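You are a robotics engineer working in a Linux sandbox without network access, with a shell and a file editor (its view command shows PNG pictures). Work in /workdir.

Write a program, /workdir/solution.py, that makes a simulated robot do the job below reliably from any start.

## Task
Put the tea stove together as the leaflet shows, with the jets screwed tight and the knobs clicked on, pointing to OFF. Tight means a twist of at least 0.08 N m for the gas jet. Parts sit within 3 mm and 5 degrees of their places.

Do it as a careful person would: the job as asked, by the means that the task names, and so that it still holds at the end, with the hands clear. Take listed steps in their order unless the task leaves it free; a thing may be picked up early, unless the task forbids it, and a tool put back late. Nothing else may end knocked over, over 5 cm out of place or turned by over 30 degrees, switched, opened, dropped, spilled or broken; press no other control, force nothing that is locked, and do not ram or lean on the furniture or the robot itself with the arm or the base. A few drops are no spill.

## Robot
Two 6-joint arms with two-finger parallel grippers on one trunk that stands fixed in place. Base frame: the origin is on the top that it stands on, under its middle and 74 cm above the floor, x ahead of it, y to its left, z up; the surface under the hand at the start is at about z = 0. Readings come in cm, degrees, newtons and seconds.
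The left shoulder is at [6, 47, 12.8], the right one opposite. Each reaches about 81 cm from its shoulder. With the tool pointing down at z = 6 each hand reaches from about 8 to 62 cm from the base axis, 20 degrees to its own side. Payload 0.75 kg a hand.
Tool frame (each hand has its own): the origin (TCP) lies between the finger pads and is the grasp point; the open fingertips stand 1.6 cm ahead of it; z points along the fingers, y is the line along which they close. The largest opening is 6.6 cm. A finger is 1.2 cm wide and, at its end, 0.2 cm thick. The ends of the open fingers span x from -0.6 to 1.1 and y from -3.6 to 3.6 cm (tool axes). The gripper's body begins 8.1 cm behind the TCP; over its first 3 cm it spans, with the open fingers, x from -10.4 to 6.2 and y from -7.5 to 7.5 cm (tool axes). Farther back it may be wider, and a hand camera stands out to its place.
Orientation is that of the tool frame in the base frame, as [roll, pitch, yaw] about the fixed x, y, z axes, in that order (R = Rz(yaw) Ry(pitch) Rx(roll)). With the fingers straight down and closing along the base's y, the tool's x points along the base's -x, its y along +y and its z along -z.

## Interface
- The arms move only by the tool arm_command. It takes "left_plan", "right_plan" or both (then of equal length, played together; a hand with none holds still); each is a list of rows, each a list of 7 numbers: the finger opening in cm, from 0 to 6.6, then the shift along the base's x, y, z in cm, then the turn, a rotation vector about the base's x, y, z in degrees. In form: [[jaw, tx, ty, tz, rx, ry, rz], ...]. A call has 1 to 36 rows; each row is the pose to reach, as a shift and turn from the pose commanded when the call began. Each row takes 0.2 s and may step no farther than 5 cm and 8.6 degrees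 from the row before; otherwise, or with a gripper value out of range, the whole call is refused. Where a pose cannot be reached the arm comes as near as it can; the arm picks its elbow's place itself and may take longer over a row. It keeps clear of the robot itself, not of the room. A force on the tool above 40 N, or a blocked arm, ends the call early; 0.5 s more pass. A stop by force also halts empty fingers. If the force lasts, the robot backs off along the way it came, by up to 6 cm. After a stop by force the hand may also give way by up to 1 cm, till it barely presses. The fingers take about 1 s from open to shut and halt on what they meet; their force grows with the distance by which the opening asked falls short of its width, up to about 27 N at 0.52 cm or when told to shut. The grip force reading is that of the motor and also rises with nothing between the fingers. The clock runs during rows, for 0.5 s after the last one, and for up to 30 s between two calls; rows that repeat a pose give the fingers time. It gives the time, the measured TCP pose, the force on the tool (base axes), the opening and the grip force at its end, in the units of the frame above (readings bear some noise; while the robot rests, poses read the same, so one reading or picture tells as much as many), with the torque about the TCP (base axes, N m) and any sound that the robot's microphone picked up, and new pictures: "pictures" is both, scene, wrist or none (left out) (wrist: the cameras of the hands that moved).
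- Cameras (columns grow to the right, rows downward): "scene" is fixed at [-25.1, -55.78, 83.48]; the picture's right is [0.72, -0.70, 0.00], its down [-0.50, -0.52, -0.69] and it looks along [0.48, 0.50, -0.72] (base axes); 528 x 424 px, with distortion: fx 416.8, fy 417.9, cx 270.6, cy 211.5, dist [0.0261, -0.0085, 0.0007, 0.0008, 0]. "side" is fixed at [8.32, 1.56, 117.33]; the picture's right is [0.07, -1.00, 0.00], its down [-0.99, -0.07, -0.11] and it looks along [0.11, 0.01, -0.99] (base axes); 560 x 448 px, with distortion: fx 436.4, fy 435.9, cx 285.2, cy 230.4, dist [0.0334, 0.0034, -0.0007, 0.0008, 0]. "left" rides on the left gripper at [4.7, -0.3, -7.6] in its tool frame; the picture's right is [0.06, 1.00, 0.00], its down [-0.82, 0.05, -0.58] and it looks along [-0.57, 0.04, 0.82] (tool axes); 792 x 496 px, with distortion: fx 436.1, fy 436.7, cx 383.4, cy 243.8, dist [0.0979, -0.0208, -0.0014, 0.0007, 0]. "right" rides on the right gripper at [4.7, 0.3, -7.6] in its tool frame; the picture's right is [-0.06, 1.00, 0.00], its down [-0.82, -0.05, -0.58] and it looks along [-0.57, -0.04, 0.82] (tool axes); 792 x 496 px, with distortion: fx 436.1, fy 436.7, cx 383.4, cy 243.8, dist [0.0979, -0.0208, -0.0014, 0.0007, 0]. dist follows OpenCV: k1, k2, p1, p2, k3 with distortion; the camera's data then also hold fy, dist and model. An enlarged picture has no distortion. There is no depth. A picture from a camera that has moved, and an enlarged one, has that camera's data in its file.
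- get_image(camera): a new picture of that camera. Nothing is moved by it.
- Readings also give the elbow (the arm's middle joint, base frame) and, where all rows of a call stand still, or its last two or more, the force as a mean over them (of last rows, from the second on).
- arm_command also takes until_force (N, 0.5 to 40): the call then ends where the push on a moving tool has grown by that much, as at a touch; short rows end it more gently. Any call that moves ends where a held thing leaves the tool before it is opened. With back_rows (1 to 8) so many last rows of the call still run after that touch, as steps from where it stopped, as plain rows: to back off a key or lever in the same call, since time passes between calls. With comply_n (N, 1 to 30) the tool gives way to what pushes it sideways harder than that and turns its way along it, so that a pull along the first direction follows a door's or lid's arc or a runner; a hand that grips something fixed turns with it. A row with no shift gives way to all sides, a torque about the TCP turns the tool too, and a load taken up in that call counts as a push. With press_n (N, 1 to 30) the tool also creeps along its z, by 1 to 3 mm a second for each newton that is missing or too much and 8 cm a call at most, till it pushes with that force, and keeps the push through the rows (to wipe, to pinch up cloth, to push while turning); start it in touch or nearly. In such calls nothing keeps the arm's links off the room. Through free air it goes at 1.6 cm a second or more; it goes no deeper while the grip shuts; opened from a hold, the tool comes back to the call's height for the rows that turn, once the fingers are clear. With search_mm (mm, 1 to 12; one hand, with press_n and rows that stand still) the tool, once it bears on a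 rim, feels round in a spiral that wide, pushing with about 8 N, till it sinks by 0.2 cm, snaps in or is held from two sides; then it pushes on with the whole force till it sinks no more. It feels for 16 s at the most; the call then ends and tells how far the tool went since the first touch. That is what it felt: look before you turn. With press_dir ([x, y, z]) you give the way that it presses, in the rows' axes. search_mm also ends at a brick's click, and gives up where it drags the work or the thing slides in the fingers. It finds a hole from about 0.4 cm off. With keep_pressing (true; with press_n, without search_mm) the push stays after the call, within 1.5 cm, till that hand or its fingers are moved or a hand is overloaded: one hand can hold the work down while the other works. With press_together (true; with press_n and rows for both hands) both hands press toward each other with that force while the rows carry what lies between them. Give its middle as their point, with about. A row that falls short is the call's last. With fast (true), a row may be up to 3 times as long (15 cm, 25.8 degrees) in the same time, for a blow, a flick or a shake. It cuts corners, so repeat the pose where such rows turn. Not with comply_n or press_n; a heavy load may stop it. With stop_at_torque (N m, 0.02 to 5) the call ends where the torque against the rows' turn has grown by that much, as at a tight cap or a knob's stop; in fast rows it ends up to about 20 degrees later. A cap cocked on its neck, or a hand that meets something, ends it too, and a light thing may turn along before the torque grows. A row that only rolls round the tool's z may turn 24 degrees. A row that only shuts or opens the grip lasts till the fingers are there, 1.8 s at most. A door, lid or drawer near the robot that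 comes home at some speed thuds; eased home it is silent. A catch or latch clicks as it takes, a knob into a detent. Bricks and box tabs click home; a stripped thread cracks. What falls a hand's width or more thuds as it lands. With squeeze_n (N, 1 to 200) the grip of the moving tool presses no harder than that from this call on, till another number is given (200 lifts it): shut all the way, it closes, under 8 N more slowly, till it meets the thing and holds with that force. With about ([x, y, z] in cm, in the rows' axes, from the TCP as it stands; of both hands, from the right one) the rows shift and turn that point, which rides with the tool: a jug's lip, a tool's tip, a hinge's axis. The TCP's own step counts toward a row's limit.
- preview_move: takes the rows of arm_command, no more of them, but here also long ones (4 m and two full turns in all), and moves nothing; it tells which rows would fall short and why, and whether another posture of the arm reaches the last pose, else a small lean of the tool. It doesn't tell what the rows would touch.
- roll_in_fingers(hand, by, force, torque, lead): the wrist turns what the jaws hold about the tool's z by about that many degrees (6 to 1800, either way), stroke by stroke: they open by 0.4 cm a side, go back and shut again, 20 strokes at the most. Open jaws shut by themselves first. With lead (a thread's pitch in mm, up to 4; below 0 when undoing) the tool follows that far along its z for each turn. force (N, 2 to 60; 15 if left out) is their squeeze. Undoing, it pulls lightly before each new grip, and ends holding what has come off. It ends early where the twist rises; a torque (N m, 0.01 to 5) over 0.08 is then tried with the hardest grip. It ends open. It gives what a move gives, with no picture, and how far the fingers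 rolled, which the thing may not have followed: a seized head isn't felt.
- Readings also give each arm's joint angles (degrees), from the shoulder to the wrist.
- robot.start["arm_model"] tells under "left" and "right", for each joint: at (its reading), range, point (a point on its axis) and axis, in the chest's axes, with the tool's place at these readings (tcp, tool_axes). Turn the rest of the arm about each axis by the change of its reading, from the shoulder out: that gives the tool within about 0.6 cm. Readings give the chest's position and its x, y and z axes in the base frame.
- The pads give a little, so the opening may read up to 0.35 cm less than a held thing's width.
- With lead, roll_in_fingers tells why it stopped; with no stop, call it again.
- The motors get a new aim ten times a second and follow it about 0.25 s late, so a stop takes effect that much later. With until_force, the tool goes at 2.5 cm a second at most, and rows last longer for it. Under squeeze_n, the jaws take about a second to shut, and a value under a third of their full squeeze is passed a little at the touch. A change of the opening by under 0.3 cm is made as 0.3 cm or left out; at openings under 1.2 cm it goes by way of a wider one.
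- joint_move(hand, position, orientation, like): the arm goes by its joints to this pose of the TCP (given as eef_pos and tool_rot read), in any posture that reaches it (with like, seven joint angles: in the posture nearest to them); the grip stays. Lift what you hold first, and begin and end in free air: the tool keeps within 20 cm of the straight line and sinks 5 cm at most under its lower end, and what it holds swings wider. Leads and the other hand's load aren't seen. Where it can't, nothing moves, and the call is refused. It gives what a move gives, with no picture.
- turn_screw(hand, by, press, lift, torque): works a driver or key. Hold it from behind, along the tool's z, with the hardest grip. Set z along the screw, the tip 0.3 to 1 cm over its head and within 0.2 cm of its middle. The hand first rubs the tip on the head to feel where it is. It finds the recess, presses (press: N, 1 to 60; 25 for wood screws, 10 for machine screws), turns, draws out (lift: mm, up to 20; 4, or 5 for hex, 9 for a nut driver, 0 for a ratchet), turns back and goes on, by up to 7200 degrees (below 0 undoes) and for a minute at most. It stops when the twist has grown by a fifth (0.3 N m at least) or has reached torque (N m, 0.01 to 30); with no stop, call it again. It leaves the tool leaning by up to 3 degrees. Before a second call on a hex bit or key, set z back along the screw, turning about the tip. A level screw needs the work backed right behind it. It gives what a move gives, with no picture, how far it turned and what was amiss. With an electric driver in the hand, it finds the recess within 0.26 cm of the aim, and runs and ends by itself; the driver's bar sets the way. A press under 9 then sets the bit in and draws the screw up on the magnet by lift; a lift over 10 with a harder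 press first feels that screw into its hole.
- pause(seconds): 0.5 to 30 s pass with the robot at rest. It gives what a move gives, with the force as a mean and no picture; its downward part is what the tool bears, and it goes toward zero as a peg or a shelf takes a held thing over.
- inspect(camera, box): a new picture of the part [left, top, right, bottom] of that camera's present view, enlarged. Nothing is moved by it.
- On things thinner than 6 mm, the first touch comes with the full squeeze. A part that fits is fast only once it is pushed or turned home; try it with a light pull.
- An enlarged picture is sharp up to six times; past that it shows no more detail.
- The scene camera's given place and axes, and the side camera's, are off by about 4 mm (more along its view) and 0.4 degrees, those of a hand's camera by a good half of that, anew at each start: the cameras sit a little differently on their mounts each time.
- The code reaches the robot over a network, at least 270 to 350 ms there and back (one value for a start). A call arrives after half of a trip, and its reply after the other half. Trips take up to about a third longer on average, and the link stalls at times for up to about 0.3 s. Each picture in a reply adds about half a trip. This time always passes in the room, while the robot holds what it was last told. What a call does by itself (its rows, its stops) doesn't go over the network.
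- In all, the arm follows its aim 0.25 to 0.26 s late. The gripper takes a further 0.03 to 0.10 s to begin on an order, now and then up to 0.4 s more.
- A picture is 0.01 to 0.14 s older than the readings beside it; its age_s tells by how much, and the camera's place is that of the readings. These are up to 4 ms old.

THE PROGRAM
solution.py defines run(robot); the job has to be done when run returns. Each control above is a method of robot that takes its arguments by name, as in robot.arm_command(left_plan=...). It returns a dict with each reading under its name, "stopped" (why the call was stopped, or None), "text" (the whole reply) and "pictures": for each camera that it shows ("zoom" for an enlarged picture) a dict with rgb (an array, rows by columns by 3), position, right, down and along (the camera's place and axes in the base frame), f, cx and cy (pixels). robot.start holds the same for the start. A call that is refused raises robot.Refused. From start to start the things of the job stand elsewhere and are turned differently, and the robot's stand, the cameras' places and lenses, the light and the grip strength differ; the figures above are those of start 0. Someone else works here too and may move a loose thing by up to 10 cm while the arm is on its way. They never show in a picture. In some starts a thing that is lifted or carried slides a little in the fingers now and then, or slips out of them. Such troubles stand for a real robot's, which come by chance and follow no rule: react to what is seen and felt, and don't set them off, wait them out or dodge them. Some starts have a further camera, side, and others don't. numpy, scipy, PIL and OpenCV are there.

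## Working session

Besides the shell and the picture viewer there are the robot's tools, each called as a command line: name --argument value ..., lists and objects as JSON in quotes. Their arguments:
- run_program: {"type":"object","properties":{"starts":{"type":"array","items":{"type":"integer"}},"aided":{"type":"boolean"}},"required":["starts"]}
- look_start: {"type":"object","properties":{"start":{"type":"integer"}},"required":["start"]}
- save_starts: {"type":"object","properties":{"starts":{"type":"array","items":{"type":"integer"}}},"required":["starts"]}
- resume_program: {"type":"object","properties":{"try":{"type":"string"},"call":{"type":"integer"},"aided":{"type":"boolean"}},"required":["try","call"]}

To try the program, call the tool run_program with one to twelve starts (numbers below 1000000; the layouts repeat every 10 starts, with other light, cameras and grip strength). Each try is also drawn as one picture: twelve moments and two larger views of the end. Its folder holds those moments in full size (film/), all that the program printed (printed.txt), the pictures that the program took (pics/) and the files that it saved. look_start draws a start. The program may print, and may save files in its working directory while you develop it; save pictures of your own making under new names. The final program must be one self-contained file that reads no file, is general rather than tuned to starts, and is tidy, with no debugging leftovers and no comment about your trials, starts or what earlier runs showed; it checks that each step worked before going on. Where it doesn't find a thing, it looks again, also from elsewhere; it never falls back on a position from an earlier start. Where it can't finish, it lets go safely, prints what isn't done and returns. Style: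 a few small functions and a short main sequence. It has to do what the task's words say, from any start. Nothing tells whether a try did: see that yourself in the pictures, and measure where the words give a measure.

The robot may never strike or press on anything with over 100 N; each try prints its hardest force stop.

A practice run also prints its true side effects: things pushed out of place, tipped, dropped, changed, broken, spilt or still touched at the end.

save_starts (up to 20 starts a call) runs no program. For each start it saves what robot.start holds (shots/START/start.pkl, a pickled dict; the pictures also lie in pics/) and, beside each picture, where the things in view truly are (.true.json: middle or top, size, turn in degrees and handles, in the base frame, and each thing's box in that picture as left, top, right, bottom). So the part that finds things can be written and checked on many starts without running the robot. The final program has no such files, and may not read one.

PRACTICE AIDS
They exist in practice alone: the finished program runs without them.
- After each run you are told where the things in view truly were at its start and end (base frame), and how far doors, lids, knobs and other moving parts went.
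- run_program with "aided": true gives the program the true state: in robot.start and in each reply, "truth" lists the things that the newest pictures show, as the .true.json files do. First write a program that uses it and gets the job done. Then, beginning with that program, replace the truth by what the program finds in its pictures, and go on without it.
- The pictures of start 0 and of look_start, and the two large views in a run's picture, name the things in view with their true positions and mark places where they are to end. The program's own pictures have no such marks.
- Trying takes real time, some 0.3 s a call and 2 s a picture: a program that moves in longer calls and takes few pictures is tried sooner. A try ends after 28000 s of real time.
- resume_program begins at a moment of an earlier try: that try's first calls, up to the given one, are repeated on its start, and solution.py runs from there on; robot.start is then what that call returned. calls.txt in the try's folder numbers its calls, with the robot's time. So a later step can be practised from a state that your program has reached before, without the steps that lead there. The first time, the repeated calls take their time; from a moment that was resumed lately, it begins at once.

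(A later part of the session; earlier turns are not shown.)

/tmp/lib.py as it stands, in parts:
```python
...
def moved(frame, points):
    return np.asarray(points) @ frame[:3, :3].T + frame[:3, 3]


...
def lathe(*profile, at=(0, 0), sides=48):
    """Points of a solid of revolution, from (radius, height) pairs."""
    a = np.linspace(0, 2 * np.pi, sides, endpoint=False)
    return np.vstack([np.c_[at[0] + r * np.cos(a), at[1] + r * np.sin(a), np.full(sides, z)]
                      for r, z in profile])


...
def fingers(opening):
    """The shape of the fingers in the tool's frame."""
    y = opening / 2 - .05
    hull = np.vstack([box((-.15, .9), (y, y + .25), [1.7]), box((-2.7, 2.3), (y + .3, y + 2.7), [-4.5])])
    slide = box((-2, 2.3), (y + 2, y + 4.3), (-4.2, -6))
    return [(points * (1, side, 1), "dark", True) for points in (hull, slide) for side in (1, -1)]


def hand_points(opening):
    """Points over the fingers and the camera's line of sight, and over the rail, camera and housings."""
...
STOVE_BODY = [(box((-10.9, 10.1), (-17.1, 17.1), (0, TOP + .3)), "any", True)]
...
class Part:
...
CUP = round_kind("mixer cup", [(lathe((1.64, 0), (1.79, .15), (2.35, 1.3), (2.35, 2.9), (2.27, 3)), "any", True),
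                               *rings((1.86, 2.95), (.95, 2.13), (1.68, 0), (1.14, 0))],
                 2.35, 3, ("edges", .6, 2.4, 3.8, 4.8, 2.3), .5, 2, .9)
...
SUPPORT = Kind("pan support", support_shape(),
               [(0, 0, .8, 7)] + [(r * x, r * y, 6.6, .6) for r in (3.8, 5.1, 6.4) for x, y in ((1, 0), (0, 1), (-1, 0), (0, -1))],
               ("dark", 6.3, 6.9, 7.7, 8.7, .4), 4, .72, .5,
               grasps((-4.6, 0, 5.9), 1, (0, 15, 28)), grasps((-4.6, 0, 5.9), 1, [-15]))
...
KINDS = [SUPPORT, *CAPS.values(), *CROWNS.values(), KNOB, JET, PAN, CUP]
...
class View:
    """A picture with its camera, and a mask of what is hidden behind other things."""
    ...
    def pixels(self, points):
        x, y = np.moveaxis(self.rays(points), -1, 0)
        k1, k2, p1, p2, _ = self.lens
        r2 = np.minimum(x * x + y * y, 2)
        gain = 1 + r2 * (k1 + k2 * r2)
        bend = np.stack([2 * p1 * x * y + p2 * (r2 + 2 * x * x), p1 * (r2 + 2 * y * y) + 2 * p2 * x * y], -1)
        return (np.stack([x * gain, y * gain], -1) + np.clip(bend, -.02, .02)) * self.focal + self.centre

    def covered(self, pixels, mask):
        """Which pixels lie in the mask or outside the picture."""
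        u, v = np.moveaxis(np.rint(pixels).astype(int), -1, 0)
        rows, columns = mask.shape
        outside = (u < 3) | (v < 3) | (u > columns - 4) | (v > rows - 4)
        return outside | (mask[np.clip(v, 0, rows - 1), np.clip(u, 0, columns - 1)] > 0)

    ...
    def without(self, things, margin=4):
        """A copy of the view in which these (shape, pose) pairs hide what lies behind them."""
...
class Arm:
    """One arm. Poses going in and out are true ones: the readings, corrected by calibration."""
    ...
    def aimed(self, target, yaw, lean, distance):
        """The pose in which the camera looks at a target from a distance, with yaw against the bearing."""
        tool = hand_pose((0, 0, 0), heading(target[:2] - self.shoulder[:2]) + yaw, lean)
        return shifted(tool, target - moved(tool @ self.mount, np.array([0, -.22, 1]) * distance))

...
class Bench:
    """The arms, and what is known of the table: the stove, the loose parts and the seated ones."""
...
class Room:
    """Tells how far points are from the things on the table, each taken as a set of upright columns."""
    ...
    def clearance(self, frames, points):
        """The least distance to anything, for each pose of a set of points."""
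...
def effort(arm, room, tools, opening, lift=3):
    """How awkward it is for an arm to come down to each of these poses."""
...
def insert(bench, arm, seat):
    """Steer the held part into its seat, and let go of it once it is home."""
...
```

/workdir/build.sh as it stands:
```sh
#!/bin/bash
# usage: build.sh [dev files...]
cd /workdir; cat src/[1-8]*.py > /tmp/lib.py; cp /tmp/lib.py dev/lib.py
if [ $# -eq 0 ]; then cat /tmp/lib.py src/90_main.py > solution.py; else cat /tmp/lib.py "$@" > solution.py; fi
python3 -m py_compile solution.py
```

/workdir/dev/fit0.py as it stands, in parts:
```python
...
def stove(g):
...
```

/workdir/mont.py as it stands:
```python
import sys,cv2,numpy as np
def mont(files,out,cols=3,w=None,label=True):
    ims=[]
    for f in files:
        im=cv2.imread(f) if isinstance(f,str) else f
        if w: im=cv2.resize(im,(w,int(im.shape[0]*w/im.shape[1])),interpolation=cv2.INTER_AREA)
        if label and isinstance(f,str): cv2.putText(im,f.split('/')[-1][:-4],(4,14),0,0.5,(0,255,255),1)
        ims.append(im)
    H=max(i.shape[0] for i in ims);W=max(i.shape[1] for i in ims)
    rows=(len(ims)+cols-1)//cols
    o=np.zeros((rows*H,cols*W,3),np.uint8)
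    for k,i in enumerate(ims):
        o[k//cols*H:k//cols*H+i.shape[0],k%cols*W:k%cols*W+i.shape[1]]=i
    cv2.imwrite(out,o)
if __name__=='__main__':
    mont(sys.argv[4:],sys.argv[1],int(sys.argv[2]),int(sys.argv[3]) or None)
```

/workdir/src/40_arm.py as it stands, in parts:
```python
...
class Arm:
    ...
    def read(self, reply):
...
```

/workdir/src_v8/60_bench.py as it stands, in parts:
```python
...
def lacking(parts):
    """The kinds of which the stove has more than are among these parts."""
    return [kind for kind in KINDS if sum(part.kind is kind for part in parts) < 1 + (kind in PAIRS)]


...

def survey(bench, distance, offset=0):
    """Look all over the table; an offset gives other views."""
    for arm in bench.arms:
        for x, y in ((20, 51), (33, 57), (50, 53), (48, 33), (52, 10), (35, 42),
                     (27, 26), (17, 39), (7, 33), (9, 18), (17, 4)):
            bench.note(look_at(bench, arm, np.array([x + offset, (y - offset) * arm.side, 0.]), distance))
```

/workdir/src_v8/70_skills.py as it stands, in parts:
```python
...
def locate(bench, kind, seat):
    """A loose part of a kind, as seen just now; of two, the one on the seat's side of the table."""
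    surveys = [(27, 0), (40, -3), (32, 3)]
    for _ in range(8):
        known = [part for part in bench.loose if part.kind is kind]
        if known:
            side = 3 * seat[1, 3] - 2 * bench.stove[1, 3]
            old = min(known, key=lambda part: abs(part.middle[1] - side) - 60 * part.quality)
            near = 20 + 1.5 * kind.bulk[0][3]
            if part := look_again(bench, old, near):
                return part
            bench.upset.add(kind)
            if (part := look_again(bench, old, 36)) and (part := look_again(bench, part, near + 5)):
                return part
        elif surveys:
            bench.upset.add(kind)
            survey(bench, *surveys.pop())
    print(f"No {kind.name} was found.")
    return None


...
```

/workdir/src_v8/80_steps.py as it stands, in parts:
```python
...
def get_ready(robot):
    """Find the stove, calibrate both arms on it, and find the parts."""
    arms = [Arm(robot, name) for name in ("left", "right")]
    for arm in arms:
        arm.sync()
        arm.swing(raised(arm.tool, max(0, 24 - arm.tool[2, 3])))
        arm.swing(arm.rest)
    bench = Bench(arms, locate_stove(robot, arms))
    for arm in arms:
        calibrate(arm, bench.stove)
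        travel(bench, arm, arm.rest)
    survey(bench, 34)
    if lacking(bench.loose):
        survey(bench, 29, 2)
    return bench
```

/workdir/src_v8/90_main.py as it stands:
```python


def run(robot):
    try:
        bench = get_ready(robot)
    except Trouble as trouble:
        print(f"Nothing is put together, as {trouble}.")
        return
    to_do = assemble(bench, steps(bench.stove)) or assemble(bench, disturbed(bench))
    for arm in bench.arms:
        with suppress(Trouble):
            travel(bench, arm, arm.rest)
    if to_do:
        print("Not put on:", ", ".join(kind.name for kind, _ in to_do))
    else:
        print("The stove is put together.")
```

```bash
cd /workdir && cat > /tmp/chk.py <<'EOF'
import json,glob,os
for f in sorted(glob.glob('runs/055_start84/pics/*.json')):
    d=json.load(open(f))
    if 'position' in d and ('left' in f or 'right' in f):
        print(os.path.basename(f), [round(x,1) for x in d['position']], [round(x,2) for x in d['along']], d.get('time_s',''))
EOF
python3 /tmp/chk.py | sed -n 38,110p
```

```text
1060_right.json [11.6, -20.0, 32.3] [-0.01, 0.35, -0.94] 
1064_right.json [15.3, -13.2, 30.0] [0.22, 0.54, -0.81] 
1072_left.json [36.9, 29.7, 33.9] [0.22, -0.29, -0.93] 
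1076_left.json [28.8, 32.7, 14.5] [0.8, -0.42, -0.43] 
107_left.json [22.9, 28.4, 34.3] [0.24, -0.27, -0.93] 
1093_left.json [28.0, 0.2, 20.2] [0.63, -0.63, -0.45] 
1096_left.json [27.8, 0.2, 18.7] [0.65, -0.62, -0.44] 
1114_left.json [33.2, 12.2, 24.1] [0.17, -0.9, -0.4] 
1123_right.json [7.7, -17.7, 23.7] [0.08, 0.33, -0.94] 
1127_right.json [8.0, -21.9, 11.7] [0.09, 0.82, -0.57] 
112_left.json [20.6, 36.6, 34.4] [0.09, -0.05, -0.99] 
1145_right.json [12.5, 4.3, 11.2] [0.06, 0.82, -0.57] 
1170_left.json [12.3, 16.1, 13.8] [0.02, -0.58, -0.82] 
117_left.json [5.9, 28.1, 34.3] [-0.01, -0.11, -0.99] 
1186_left.json [22.4, 13.8, 20.8] [0.56, -0.0, -0.83] 
1188_left.json [22.7, 13.9, 19.1] [0.53, -0.0, -0.85] 
1210_left.json [24.2, 14.6, 24.3] [0.32, -0.12, -0.94] 
1217_right.json [10.3, -24.9, 23.8] [0.24, 0.24, -0.94] 
121_left.json [4.7, 20.2, 34.5] [0.24, -0.25, -0.94] 
1221_right.json [9.5, -26.0, 13.6] [0.4, 0.42, -0.82] 
1237_right.json [22.5, -13.6, 20.4] [0.57, -0.05, -0.82] 
1242_right.json [22.4, -13.5, 18.6] [0.56, -0.05, -0.82] 
1260_right.json [24.4, -14.1, 23.9] [0.34, 0.06, -0.94] 
1268_left.json [16.4, 10.1, 22.5] [-0.08, -0.59, -0.81] 
126_left.json [12.7, 16.4, 32.0] [0.13, -0.58, -0.81] 
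1272_left.json [13.4, 12.6, 12.1] [0.15, -0.77, -0.63] 
1289_left.json [6.4, 0.2, 11.7] [0.75, 0.02, -0.66] 
1292_left.json [6.1, 0.1, 9.5] [0.76, 0.0, -0.65] 
1340_left.json [17.0, 3.4, 19.3] [0.49, -0.3, -0.82] 
1344_left.json [29.9, 16.1, 32.3] [0.36, -0.47, -0.81] 
134_right.json [24.5, -52.2, 34.4] [0.08, -0.06, -1.0] 
1351_right.json [30.0, -15.8, 32.2] [0.4, 0.42, -0.82] 
139_right.json [29.0, -55.0, 34.5] [0.31, -0.16, -0.94] 
143_right.json [36.9, -50.7, 32.1] [0.56, -0.13, -0.82] 
148_right.json [40.1, -44.3, 32.1] [0.35, 0.47, -0.81] 
152_right.json [34.6, -22.9, 27.4] [0.63, 0.44, -0.64] 
157_right.json [30.2, -42.4, 34.3] [0.35, 0.01, -0.94] 
161_right.json [22.8, -29.0, 34.5] [0.29, 0.22, -0.93] 
166_right.json [20.9, -37.6, 34.5] [0.11, -0.02, -0.99] 
170_right.json [6.1, -29.0, 34.2] [0.06, 0.09, -0.99] 
175_right.json [7.2, -23.0, 34.3] [0.08, 0.34, -0.94] 
179_right.json [17.2, -17.8, 31.8] [-0.01, 0.58, -0.82] 
187_left.json [25.6, 48.4, 29.3] [0.11, -0.0, -0.99] 
191_left.json [32.0, 51.9, 29.4] [0.3, 0.19, -0.94] 
196_left.json [40.5, 49.3, 27.3] [0.59, 0.04, -0.8] 
200_left.json [38.8, 34.0, 27.3] [0.55, -0.21, -0.8] 
204_left.json [39.4, 18.7, 23.3] [0.6, -0.49, -0.63] 
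209_left.json [32.8, 40.0, 29.2] [0.34, -0.09, -0.93] 
213_left.json [25.6, 26.0, 29.2] [0.25, -0.27, -0.93] 
217_left.json [21.3, 33.7, 29.3] [0.08, -0.08, -0.99] 
222_left.json [8.5, 26.9, 29.1] [0.01, -0.11, -0.99] 
226_left.json [8.2, 18.8, 29.4] [0.15, -0.31, -0.94] 
230_left.json [19.0, 13.0, 27.2] [-0.04, -0.6, -0.8] 
239_right.json [25.8, -49.5, 29.3] [0.09, -0.06, -0.99] 
243_right.json [31.4, -53.7, 29.3] [0.32, -0.14, -0.94] 
247_right.json [40.7, -49.6, 27.1] [0.57, -0.1, -0.81] 
252_right.json [39.5, -26.4, 27.3] [0.53, -0.24, -0.81] 
256_right.json [39.3, -19.2, 23.3] [0.63, 0.44, -0.64] 
260_right.json [32.9, -40.5, 29.2] [0.35, 0.03, -0.94] 
265_right.json [25.5, -26.6, 29.3] [0.28, 0.21, -0.94] 
269_right.json [22.2, -35.8, 29.4] [0.11, -0.01, -0.99] 
273_right.json [8.7, -27.8, 29.3] [0.06, 0.08, -0.99] 
278_right.json [12.2, -27.9, 27.1] [-0.06, 0.57, -0.82] 
282_right.json [18.8, -13.9, 27.3] [0.01, 0.58, -0.82] 
291_left.json [15.7, 15.9, 22.4] [0.11, -0.35, -0.93] 
295_left.json [16.6, 17.5, 12.4] [0.05, -0.59, -0.8] 
312_left.json [32.5, 35.5, 12.5] [0.59, -0.0, -0.81] 
332_left.json [36.9, 26.0, 6.9] [-0.02, 0.99, -0.16] 
339_left.json [33.9, 36.3, 22.3] [0.34, -0.13, -0.93] 
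345_left.json [37.2, 26.1, 7.0] [-0.06, 0.99, -0.15] 
352_left.json [33.9, 36.2, 22.4] [0.34, -0.13, -0.93] 
356_left.json [33.4, 35.3, 13.0] [0.51, 0.02, -0.86] 
376_left.json [29.3, 43.5, 12.9] [0.52, -0.0, -0.85] 
```

```bash
cd /workdir && python3 /tmp/chk.py | sort -n | awk -F_ '$1>=288 && $1<=800'
```

```text
291_left.json [15.7, 15.9, 22.4] [0.11, -0.35, -0.93] 
295_left.json [16.6, 17.5, 12.4] [0.05, -0.59, -0.8] 
312_left.json [32.5, 35.5, 12.5] [0.59, -0.0, -0.81] 
332_left.json [36.9, 26.0, 6.9] [-0.02, 0.99, -0.16] 
339_left.json [33.9, 36.3, 22.3] [0.34, -0.13, -0.93] 
345_left.json [37.2, 26.1, 7.0] [-0.06, 0.99, -0.15] 
352_left.json [33.9, 36.2, 22.4] [0.34, -0.13, -0.93] 
356_left.json [33.4, 35.3, 13.0] [0.51, 0.02, -0.86] 
376_left.json [29.3, 43.5, 12.9] [0.52, -0.0, -0.85] 
401_left.json [30.0, 43.5, 22.0] [0.36, -0.06, -0.93] 
406_left.json [32.8, 34.0, 6.3] [-0.05, 0.99, -0.15] 
423_left.json [31.4, 30.9, 13.8] [-0.1, -0.01, -0.99] 
441_left.json [24.8, 33.7, 13.1] [0.51, -0.3, -0.8] 
458_left.json [33.5, 11.7, 20.0] [0.41, -0.42, -0.81] 
461_left.json [33.5, 11.7, 17.9] [0.41, -0.42, -0.81] 
525_right.json [23.8, -34.2, 22.5] [0.35, 0.02, -0.94] 
530_right.json [27.3, -24.7, 6.4] [-0.04, -0.99, -0.12] 
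548_right.json [29.3, -47.2, 13.8] [-0.04, 0.12, -0.99] 
568_right.json [24.4, -44.1, 12.8] [0.58, -0.04, -0.81] 
585_right.json [33.3, -11.4, 19.7] [0.45, 0.37, -0.81] 
587_right.json [33.2, -11.3, 17.7] [0.45, 0.37, -0.81] 
646_left.json [11.0, 22.6, 25.2] [0.07, -0.35, -0.93] 
650_left.json [10.8, 23.6, 13.3] [0.19, -0.56, -0.81] 
658_left.json [11.1, 22.6, 25.2] [0.07, -0.35, -0.93] 
662_left.json [13.8, 29.9, 13.5] [0.41, -0.41, -0.81] 
679_left.json [34.5, 12.3, 19.9] [0.3, -0.52, -0.8] 
682_left.json [34.6, 12.4, 18.2] [0.29, -0.53, -0.8] 
697_left.json [31.8, 14.2, 24.6] [0.37, -0.47, -0.8] 
704_right.json [35.0, -45.7, 25.5] [0.35, -0.03, -0.94] 
709_right.json [33.9, -46.8, 13.4] [0.58, 0.05, -0.81] 
725_right.json [33.5, -11.3, 19.7] [0.44, 0.38, -0.82] 
728_right.json [33.3, -11.1, 17.9] [0.45, 0.36, -0.82] 
742_right.json [31.9, -13.7, 24.4] [0.4, 0.42, -0.81] 
746_right.json [16.1, -33.2, 25.4] [0.26, 0.24, -0.94] 
752_right.json [26.1, -31.4, 10.4] [-0.85, 0.06, -0.52] 
769_right.json [32.8, 2.3, 19.4] [0.47, 0.72, -0.52] 
771_right.json [32.6, 2.3, 17.5] [0.48, 0.72, -0.5] 
785_right.json [30.4, -1.8, 24.4] [0.42, 0.65, -0.64] 
793_left.json [25.7, 49.8, 24.3] [0.36, 0.06, -0.93] 
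799_left.json [29.6, 43.1, 10.9] [-0.12, 0.83, -0.54] 
```

```bash
cd /workdir && P=runs/055_start84/pics && python3 mont.py /tmp/m84.png 3 520 $P/295_left.png $P/312_left.png $P/332_left.png $P/339_left.png $P/345_left.png $P/356_left.png $P/376_left.png $P/401_left.png $P/406_left.png && sed -n '355,400p' runs/055_start84/calls.txt | awk '{printf "%s:%s:%s  ", $1,$2,substr($4,1,1)}'
```

```text
355:713.8:a  356:717.2:a  357:718.2:j  358:719.3:a  359:720.5:a  360:721.9:a  361:723.0:a  362:724.0:a  363:725.0:a  364:726.0:a  365:727.0:a  366:728.1:a  367:729.1:a  368:730.1:a  369:732.0:a  370:733.9:a  371:739.3:a  372:744.1:a  373:745.2:j  374:746.2:a  375:747.5:a  376:748.8:a  377:749.8:a  378:750.9:a  379:751.9:a  380:753.0:a  381:754.0:a  382:755.0:a  383:756.1:a  384:757.1:a  385:758.2:j  386:759.8:a  387:761.9:a  388:763.4:a  389:766.9:a  390:767.9:j  391:769.1:a  392:770.3:a  393:771.6:a  394:772.6:a  395:773.7:a  396:774.7:a  397:775.8:a  398:776.8:a  399:777.9:a  400:778.9:a  
```

View /tmp/m84.png

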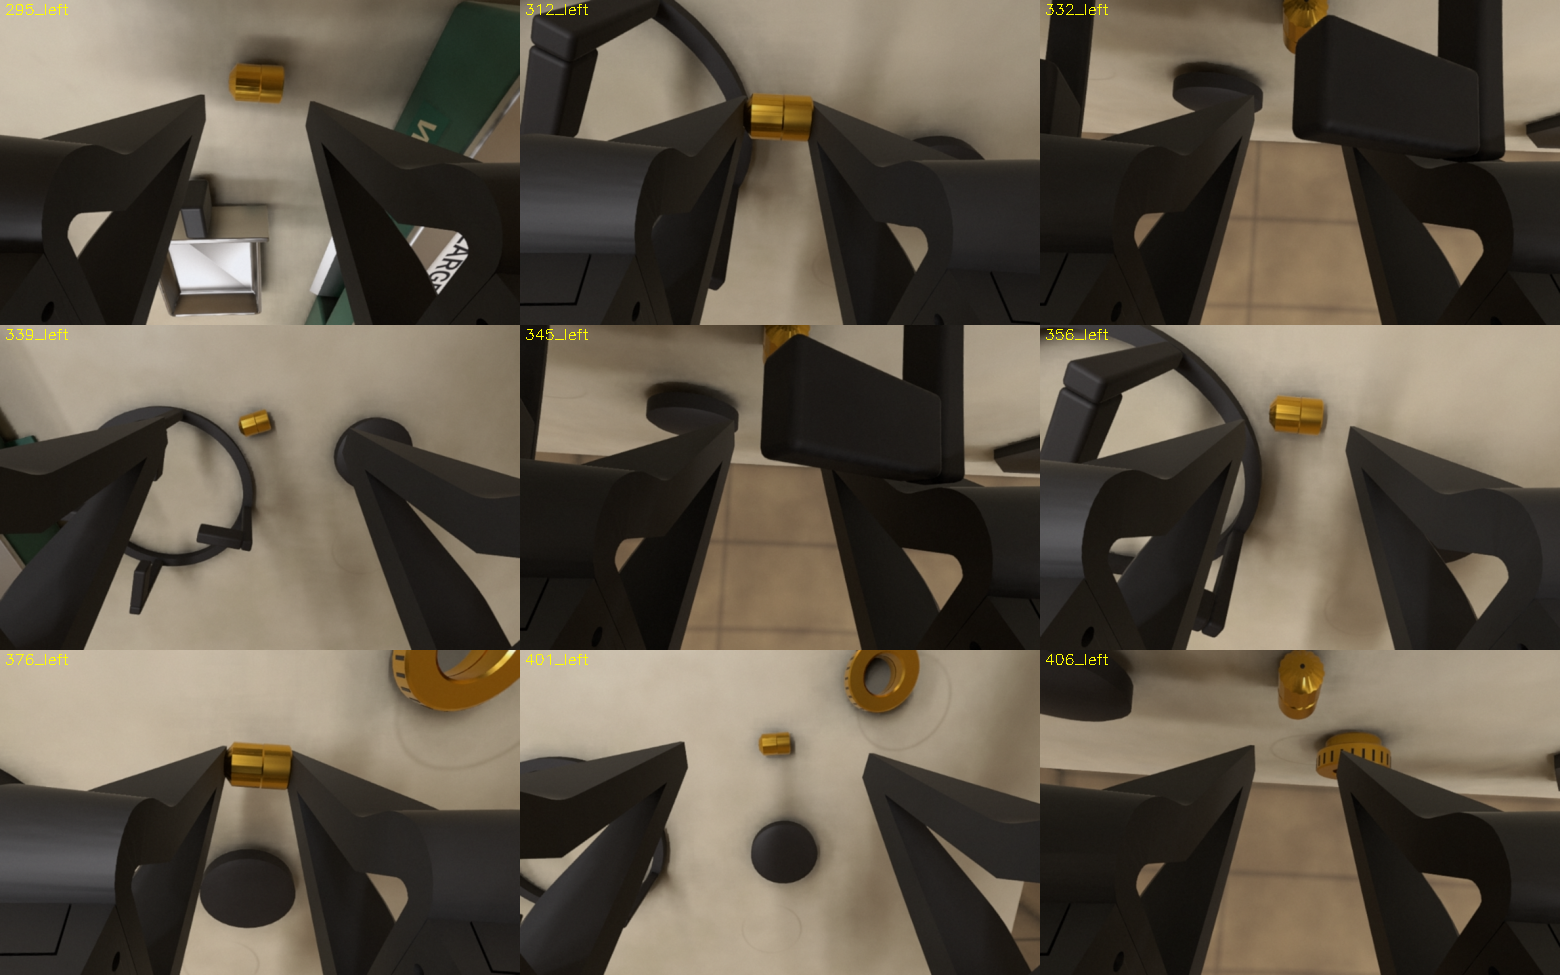

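```bash
cd /workdir && P=runs/055_start84/pics && python3 /tmp/chk.py | sort -n | awk -F_ '$1>=60 && $1<=130' && python3 mont.py /tmp/m84.png 3 520 $(ls $P/*_left.png | awk -F'[/_]' '{n=$(NF-1)+0; if ((n>=88 && n<=108)||(n>=196 && n<=213)) print n, $0}' | sort -n | cut -d' ' -f2 | head -12); cat dev/hooks1.py dev/all.py
```

```text
062_right.json [30.2, -11.5, 29.7] [0.25, 0.24, -0.94] 
066_right.json [38.4, -24.8, 21.6] [-0.17, 0.85, -0.5] 
069_right.json [29.8, -14.3, 21.8] [0.39, 0.43, -0.81] 
079_left.json [24.1, 51.2, 34.5] [0.11, 0.02, -0.99] 
084_left.json [28.8, 54.4, 34.3] [0.35, 0.11, -0.93] 
088_left.json [36.8, 50.2, 32.1] [0.59, 0.07, -0.8] 
093_left.json [34.8, 36.3, 31.9] [0.55, -0.2, -0.81] 
098_left.json [34.9, 22.6, 27.4] [0.61, -0.49, -0.62] 
103_left.json [30.0, 41.9, 34.3] [0.35, -0.08, -0.93] 
107_left.json [22.9, 28.4, 34.3] [0.24, -0.27, -0.93] 
112_left.json [20.6, 36.6, 34.4] [0.09, -0.05, -0.99] 
117_left.json [5.9, 28.1, 34.3] [-0.01, -0.11, -0.99] 
121_left.json [4.7, 20.2, 34.5] [0.24, -0.25, -0.94] 
126_left.json [12.7, 16.4, 32.0] [0.13, -0.58, -0.81] 


import pickle, glob, os, time
np.set_printoptions(precision=2, suppress=True, linewidth=220)
NOTES = [0]; STEPLOG = []; NOW = [0]
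def draw(view, items):
    im = np.clip(view.rgb[:, :, ::-1], 0, 255).astype(np.uint8).copy()
    for c in cv2.findContours(view.hidden, cv2.RETR_LIST, cv2.CHAIN_APPROX_SIMPLE)[0]:
        cv2.polylines(im, [c], True, (255, 200, 0), 1)
    for shape, frame in items:
        rim, px, n, con, _ = view.edge_points(shape, frame)
        if not len(rim): continue
        e, w = view.nearest_edges(px, n, con, 2)
        for p, ee, ww in zip(px, e, w):
            cv2.circle(im, (int(p[0] * 16), int(p[1] * 16)), 20, (0, 255, 0) if ww > .4 and norm(ee - p) < 1.5 else (255, 0, 255), -1, cv2.LINE_AA, 4)
    return im
def NOTE(tag, *args):
    out = []
    if args and isinstance(args[0], View):
        NOTES[0] += 1
        cv2.imwrite('n%03d_%s.jpg' % (NOTES[0], tag.replace(' ', '_')), draw(args[0], args[1])); out.append('#%d' % NOTES[0]); args = args[2:]
    for a in args:
        out.append('q%.2f n%d s%.2f' % (a.quality, a.count, getattr(a, 'share', 0)) if isinstance(a, Fit) else '%.2f' % a if isinstance(a, float) else str(a))
    print('%6.1f' % NOW[0], tag, *out, file=LOGFILE, flush=True)
LOGFILE = open('notes.txt', 'w')
_read = Arm.read
def read(self, reply):
    _read(self, reply); NOW[0] = reply['time_s']
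    extra = {k: v for k, v in reply.items() if k not in ('text', 'pictures', 'truth', 'arm_model') and not k.startswith(('left', 'right', 'chest', 'time')) and v is not None and k != 'stops so far'}
    if extra: NOTE('reply', str(extra.get('stopped') or extra)[:150])
    if len(STEPLOG) % 100 == 99: pickle.dump(STEPLOG, open('steps.pkl', 'wb'))
    STEPLOG.append(dict(t=reply['time_s'], arm=self.name, tool=self.tool, force=self.force, opening=self.opening, joints=self.joints, aim=getattr(self, 'aim', None), camera=self.camera, errors=self.errors,
                        pics={k: {q: v for q, v in p.items() if q != 'rgb'} for k, p in reply['pictures'].items()}, truth=reply.get('truth') if reply['pictures'] else None, text=reply['text']))
Arm.read = read
_advance = Arm.advance
def advance(self, goal, *a, **k):
    n = len(STEPLOG); left = _advance(self, goal, *a, **k)
    way = a[0] if a else DOWN
    NOTE('  adv', gap(self.tool, goal), ' '.join('%.2f:%.0f' % (gap(s['tool'], goal)[:3] @ way, -s['force'] @ way) for s in STEPLOG[n:]))
    return left
Arm.advance = advance
_note = Bench.note
def note(self, view):
    before = list(self.loose); t = time.process_time(); _note(self, view)
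    new = [p for p in self.loose if p not in before]
    NOTE('seen', view, [(p.kind.shape, p.pose) for p in new], '%.1fs' % (time.process_time() - t), '; '.join('%s %.1f,%.1f,%.1f t%.0f q%.2f' % (p.kind.name, *p.middle, tilt_of(p.pose), p.quality) for p in new))
Bench.note = note
def save_state(bench, k):
    arms = [{a: v for a, v in arm.__dict__.items() if a not in ('robot', 'reply', 'held')} for arm in bench.arms]
    parts = lambda ps: [(p.kind.name, p.pose, p.quality) for p in ps]
    pickle.dump(dict(arms=arms, stove=bench.stove, loose=parts(bench.loose), seated=parts(bench.seated), k=k, t=NOW[0]), open('state_%.1f.pkl' % NOW[0], 'wb'))
    NOTE('STATE', k)
def load_state(robot, path):
    D = pickle.load(open(path, 'rb')); arms = []
    for d in D['arms']:
        arm = Arm.__new__(Arm); arm.__dict__.update(d); arm.robot = robot; arm.held = None
        arm.shoulder = moved(pose(arm.errors[12:15], arm.errors[15:]), arm.points[1])
        if robot is not None: arm.read(robot.start)
        arms.append(arm)
    bench = Bench(arms, D['stove']); kinds = {k.name: k for k in KINDS}
    bench.loose, bench.seated = ([Part(kinds[n], p, q) for n, p, q in D[w]] for w in ('loose', 'seated'))
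    bench.loose = [p for p in bench.loose if p.quality > .6]
    return bench, D['k']
def find_state(robot):
    now = robot.start['time_s']; best = []
    for f in glob.glob('/workdir/runs/*/state_*.pkl'):
        if abs(float(os.path.basename(f)[6:-4]) - now) < 60:
            D = pickle.load(open(f, 'rb'))
            best.append((round(sum(abs(np.array(robot.start[d['name'] + '_joint angles'])[Arm.JOINTS] - d['joints']).sum() for d in D['arms']) / 3), abs(D['t'] - now), f))
    print('state', min(best)); return min(best)[2]
def run(robot):
    t0 = time.time()
    try:
        if robot.start['time_s'] > 1:
            bench, first = load_state(robot, find_state(robot))
        else:
            bench, first = get_ready(robot), 0
        for k, (kind, seat) in list(enumerate(steps(bench.stove)))[first:LAST]:
            save_state(bench, k)
            if not install(bench, kind, seat):
                print('TROUBLE', k, kind.name); NOTE('TROUBLE', k, kind.name); break
        else: save_state(bench, LAST); print('ALL DONE', assemble(bench, disturbed(bench)))
        for arm in bench.arms: travel(bench, arm, arm.rest)
    except Trouble as e:
        print('TROUBLE', e); NOTE('TROUBLE', e)
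    finally:
        print('real %.0fs, cpu %.0fs, sim %.0fs, calls %d' % (time.time() - t0, time.process_time(), NOW[0], len(STEPLOG)))
        pickle.dump(STEPLOG, open('steps.pkl', 'wb'))
LAST = 13
```

View /tmp/m84.png

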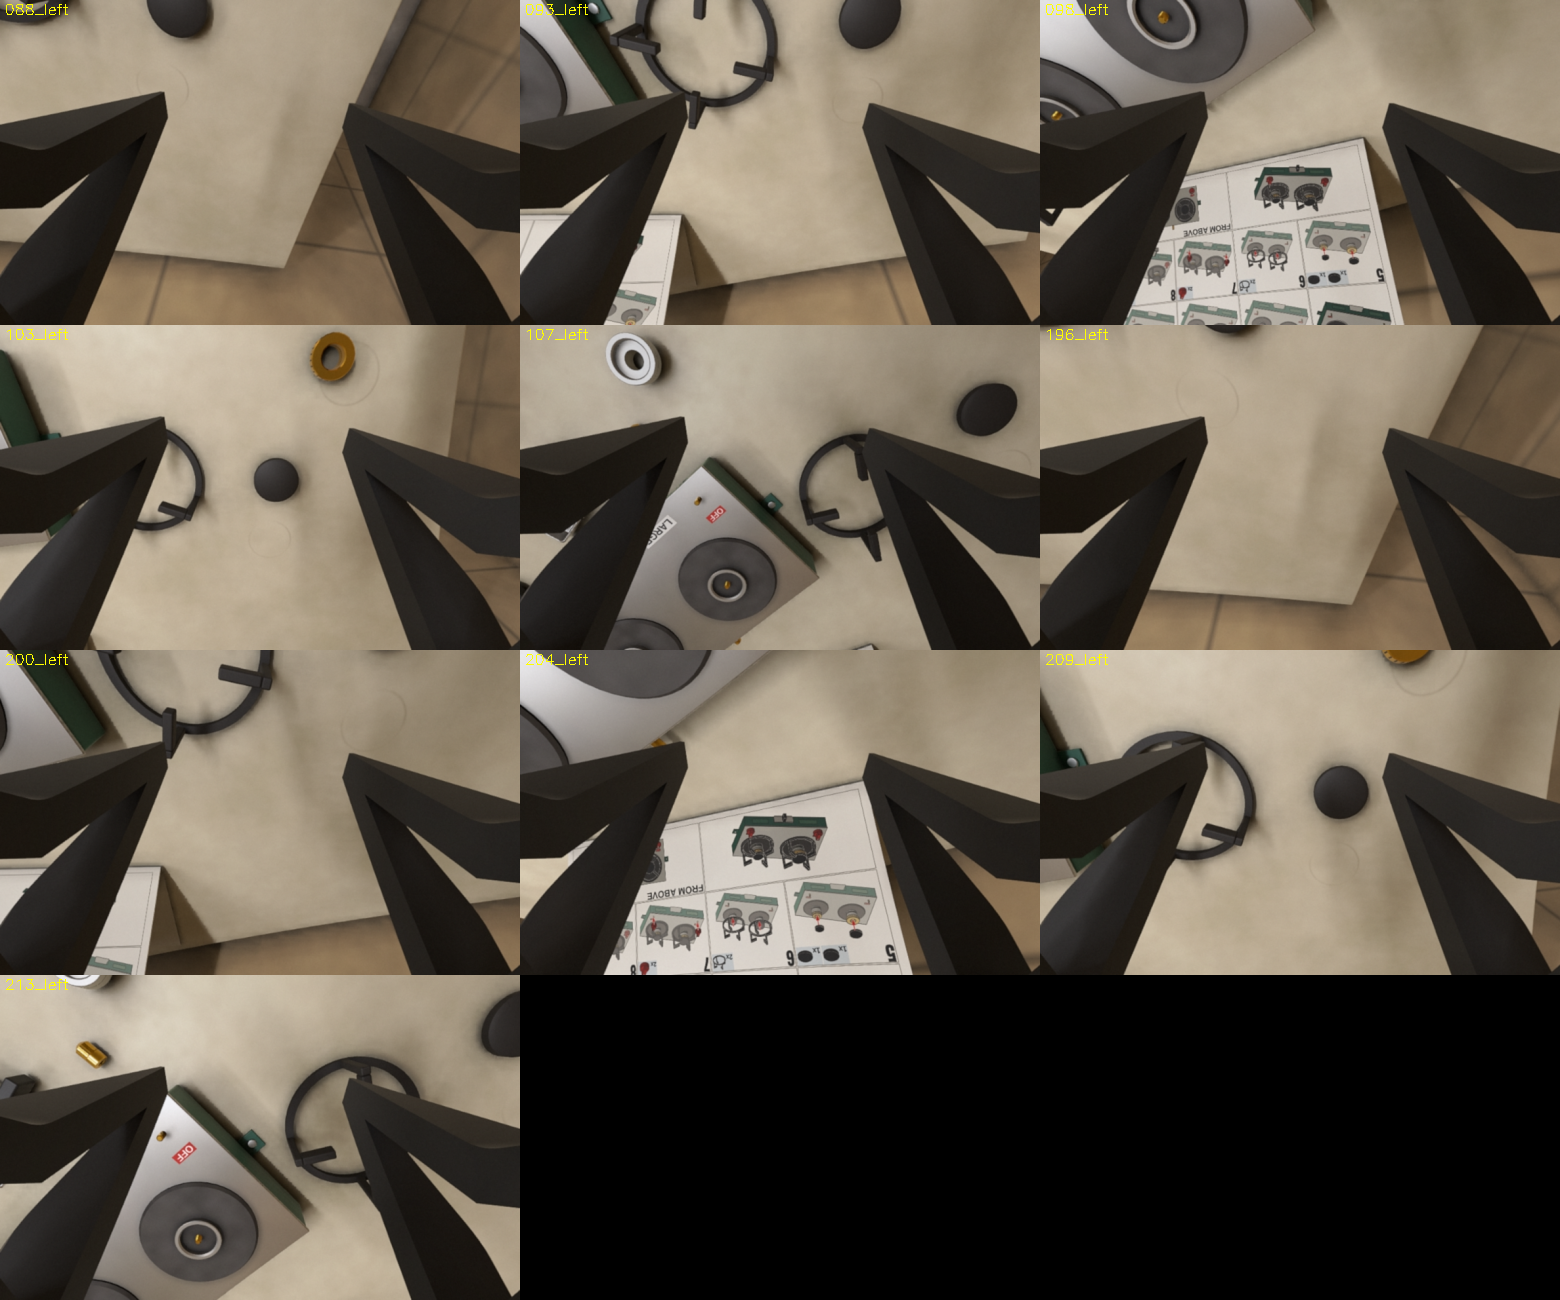

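```bash
cd /workdir && cat > /tmp/lack.py <<'EOF'
import glob,pickle,os,collections,re
want={'pan support':2,'mixer cup':2,'gas jet':2,'gas knob':2,'spill pan':1,'large flame crown':1,'small flame crown':1,'large burner cap':1,'small burner cap':1}
for run in sorted(glob.glob('runs/0[3-5]*_start*')):
    fs=glob.glob(run+'/state_*.pkl')
    if not fs: continue
    f=min(fs,key=lambda f:float(os.path.basename(f)[6:-4]))
    D=pickle.load(open(f,'rb'))
    if D['k']!=0: continue
    c=collections.Counter(n for n,p,q in D['loose'])
    notes=open(run+'/notes.txt').read().split('STATE 0')[0]
    n=len(re.findall(' seen ',notes))
    lack={k:v-c[k] for k,v in want.items() if c[k]!=v}
    if n>22 or lack: print(run,n,'t=%.0f'%D['t'],lack)
EOF
python3 /tmp/lack.py; for s in 80 81 82 83 84 85 86 87 88 89; do ls runs/055_start$s/pics | grep -c png; done | xargs
```

```text
runs/030_start20 14 t=255 {'gas knob': 1, 'large flame crown': 1}
runs/030_start25 14 t=257 {'large flame crown': 1}
runs/030_start26 14 t=258 {'large flame crown': 1}
runs/030_start28 14 t=251 {'small burner cap': 1}
runs/034_start20 14 t=253 {'gas knob': 1, 'large flame crown': 1}
runs/034_start22 14 t=267 {'mixer cup': -1}
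runs/034_start25 14 t=256 {'large flame crown': 1}
runs/034_start26 14 t=257 {'large flame crown': 1}
runs/034_start28 14 t=252 {'spill pan': -1}
runs/035_start30 14 t=260 {'gas knob': 1, 'large flame crown': 1}
runs/035_start32 14 t=270 {'gas knob': 1}
runs/035_start35 14 t=260 {'large flame crown': 1, 'small burner cap': -1}
runs/035_start36 14 t=250 {'large flame crown': 1}
runs/035_start37 14 t=253 {'large burner cap': 1}
runs/035_start38 14 t=256 {'spill pan': 1}
runs/040_start41 22 t=321 {'large flame crown': 1}
runs/040_start43 22 t=327 {'mixer cup': 1, 'small burner cap': -1}
runs/040_start44 22 t=329 {'pan support': 1, 'large flame crown': 1, 'small burner cap': -1}
runs/040_start45 22 t=326 {'large flame crown': 1}
runs/040_start46 22 t=323 {'gas knob': 1}
runs/040_start49 22 t=323 {'mixer cup': -1, 'small burner cap': -1}
runs/045_start54 22 t=319 {'pan support': 1}
runs/049_start61 22 t=327 {'large flame crown': 1}
runs/049_start62 22 t=328 {'gas knob': 1, 'spill pan': 1}
runs/049_start64 22 t=326 {'pan support': 1}
runs/049_start66 22 t=312 {'gas knob': 1}
runs/054_start70 44 t=487 {}
runs/054_start72 44 t=516 {}
runs/054_start73 44 t=508 {}
runs/054_start74 44 t=520 {}
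125 125 145 127 170 127 123 119 122 117
```

```bash
cd /workdir && ./build.sh >/dev/null; cp solution_final_v1.py solution.py; cat > /tmp/cover.py <<'EOF'
import sys,glob,pickle,os,json
sys.path.insert(0,'/workdir/dev')
from lib import *
import lib
def load(run):
    f=min(glob.glob(run+'/state_*.pkl'),key=lambda f:float(os.path.basename(f)[6:-4]))
    D=pickle.load(open(f,'rb')); arms=[]
    for d in D['arms']:
        a=Arm.__new__(Arm); a.__dict__.update(d); a.held=None; arms.append(a)
    b=Bench(arms,D['stove']); kinds={k.name:k for k in KINDS}
    b.loose=[Part(kinds[n],p,q) for n,p,q in D['loose']]
    return b
pic=dict(rgb=np.zeros((496,792,3),np.uint8),f=436.1,cx=383.4,cy=243.8,dist=[0.0979,-0.0208,-0.0014,0.0007,0])
T=((20, 51), (33, 57), (50, 53), (48, 33), (52, 10), (35, 42),(27, 26), (17, 39), (7, 33), (9, 18), (17, 4))
def views(bench,distance,dx,dy):
    room=Room(bench); out=[]; worst=[]
    for arm in bench.arms:
        for x,y in T:
            target=np.array([x+dx,(y+dy)*arm.side,0.])
            tools = np.array([arm.aimed(target, yaw, lean, distance) for yaw in range(-120, 121, 20) for lean in range(-45, 31, 15)])
            sight = moved(arm.mount, np.linspace((0, 0, 0), np.array([0, -.22, 1]) * (distance - 3.5), 20))
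            cost = (effort(arm, room, tools, 6.6, 0) + 6 * np.exp(-room.clearance(tools, sight)) + 6 * (1 + (tools @ arm.mount)[:, 2, 2]) + 9 * np.exp(-room.clearance(tools, hand_points(6.6)[0]) / 2))
            tool=tools[cost.argmin()]; worst.append(cost.min())
            out.append(View(pic,tool@arm.mount).without([(fingers(6.6),tool)],5).without([(STOVE_BODY,bench.stove)]))
    return out,max(worst)
def cover(vs,pts,kind):
    hull=lathe((6.6,.4),(6.6,.8),sides=24) if kind is SUPPORT else lathe((2.3,0),(2.3,2),sides=12)
    if kind is SUPPORT: hull=np.vstack([hull,lathe((6.6,3),(6.6,6),(4.5,6),sides=12)])
    P=pts[:,None]+hull
    return np.max([((~v.covered(v.pixels(P),v.hidden))&((P-v.camera[:3,3])@v.camera[:3,2]>1)).mean(axis=1) for v in vs],axis=0)
opts=[(34,0,0),(29,2,-2),(40,-3,3),(32,3,-3),(34,-6,-5),(34,-6,0),(36,-7,-6),(38,-6,-6),(36,0,-7),(34,0,7),(36,-5,6),(34,6,-6),(40,-4,-6),(34,6,4)]
res={o:[[],[],0] for o in opts}
for s in (74,71,72,75,76):
    b=load('/workdir/runs/054_start%d'%s)
    g=np.array([(x,y,0.) for x in np.arange(6,61,2) for y in np.arange(-58,59,2)])
    loc=abs(moved(inv(b.stove),g)); d=np.maximum(loc[:,0]-10,loc[:,1]-17)
    sh=np.min([norm(g[:,:2]-a.shoulder[:2],axis=1) for a in b.arms],axis=0)
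    small=g[(d>3)&(sh>14)&(sh<62)&(norm(g,axis=1)>10)&~((g[:,0]>b.stove[0,3]+21)&(abs(g[:,1]-b.stove[1,3])<20))]
    big=g[(d>8)&(sh>19)&(sh<58)&(norm(g,axis=1)>14)&(g[:,0]<56)&(abs(g[:,1])<52)]
    for o in opts:
        vs,w=views(b,*o)
        res[o][0]+=list(cover(vs,big,SUPPORT)); res[o][1]+=list(cover(vs,small,CUP)); res[o][2]=max(res[o][2],w)
pickle.dump(res,open('/tmp/cover.pkl','wb'))
b0,s0=(np.array(res[opts[0]][i]) for i in (0,1))
for o in opts:
    B,S,w=np.array(res[o][0]),np.array(res[o][1]),res[o][2]
    print(o,'worst cost %.0f'%w,'alone big %.2f small %.2f'%((B>.75).mean(),(S>.9).mean()),'with first big %.3f small %.3f'%((np.maximum(B,b0)>.75).mean(),(np.maximum(S,s0)>.9).mean()))
best=[]
for a,c in itertools.combinations(opts[1:],2):
    B=np.max([res[o][0] for o in (opts[0],a,c)],axis=0); S=np.max([res[o][1] for o in (opts[0],a,c)],axis=0)
    best.append(((B>.75).mean()+(S>.9).mean(),(B>.75).mean(),(S>.9).mean(),a,c))
for r in sorted(best)[::-1][:8]: print(np.round(r[1:3],3),r[3:])
EOF
timeout 560 python3 /tmp/cover.py
```

```text
(34, 0, 0) worst cost 7 alone big 0.97 small 0.99 with first big 0.973 small 0.985
(29, 2, -2) worst cost 18 alone big 0.86 small 0.95 with first big 0.981 small 0.989
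(40, -3, 3) worst cost 31 alone big 0.99 small 0.99 with first big 1.000 small 0.992
(32, 3, -3) worst cost 30 alone big 0.91 small 0.98 with first big 0.997 small 0.993
(34, -6, -5) worst cost 114 alone big 0.95 small 0.98 with first big 0.999 small 0.993
(34, -6, 0) worst cost 53 alone big 0.92 small 0.97 with first big 0.999 small 0.992
(36, -7, -6) worst cost 221 alone big 0.98 small 0.98 with first big 1.000 small 0.993
(38, -6, -6) worst cost 90 alone big 0.99 small 0.99 with first big 1.000 small 0.994
(36, 0, -7) worst cost 11 alone big 0.99 small 0.99 with first big 1.000 small 0.994
(34, 0, 7) worst cost 449 alone big 0.93 small 0.97 with first big 0.999 small 0.992
(36, -5, 6) worst cost 582 alone big 0.99 small 0.97 with first big 1.000 small 0.991
(34, 6, -6) worst cost 44 alone big 0.98 small 0.96 with first big 1.000 small 0.991
(40, -4, -6) worst cost 41 alone big 1.00 small 0.99 with first big 1.000 small 0.995
(34, 6, 4) worst cost 44 alone big 0.92 small 0.96 with first big 1.000 small 0.989
[1.    0.998] ((32, 3, -3), (38, -6, -6))
[1.    0.998] ((32, 3, -3), (36, 0, -7))
[1.    0.997] ((32, 3, -3), (40, -4, -6))
[1.    0.997] ((32, 3, -3), (34, -6, -5))
[1.    0.997] ((40, -3, 3), (32, 3, -3))
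[1.    0.997] ((32, 3, -3), (36, -7, -6))
[1.    0.997] ((32, 3, -3), (34, 0, 7))
[1.    0.997] ((36, 0, -7), (40, -4, -6))
```

```bash
cd /workdir && python3 - <<'EOF'
def sub(path, old, new):
    t=open(path).read(); assert t.count(old)==1,(path,old,t.count(old)); open(path,'w').write(t.replace(old,new))
sub('src/60_bench.py','''def survey(bench, distance, offset=0):
    """Look all over the table; an offset gives other views."""''','''def survey(bench, distance, ahead=0, outward=0):
    """Look all over the table; views that are shifted ahead or outward show what the fingers hid."""''')
sub('src/60_bench.py','np.array([x + offset, (y - offset) * arm.side, 0.])','np.array([x + ahead, (y + outward) * arm.side, 0.])')
sub('src/70_skills.py','surveys = [(27, 0), (40, -3), (32, 3)]','surveys = [(27, 0, 0), (40, -3, 3), (32, 3, -3)]')
sub('src/80_steps.py','''    survey(bench, 34)
    if lacking(bench.loose):
        survey(bench, 29, 2)
''','''    for views in ((34, 0, 0), (36, 0, -7), (29, 2, -2), (40, -3, 3)):
        if lacking(bench.loose):  # a part that is not known is an obstacle too
            survey(bench, *views)
''')
EOF
sed 's/^LAST = 13/LAST = 0/' dev/all.py > dev/ready.py && ./build.sh dev/hooks1.py dev/ready.py && tail -2 solution.py
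```

```text
        pickle.dump(STEPLOG, open('steps.pkl', 'wb'))
LAST = 0
```

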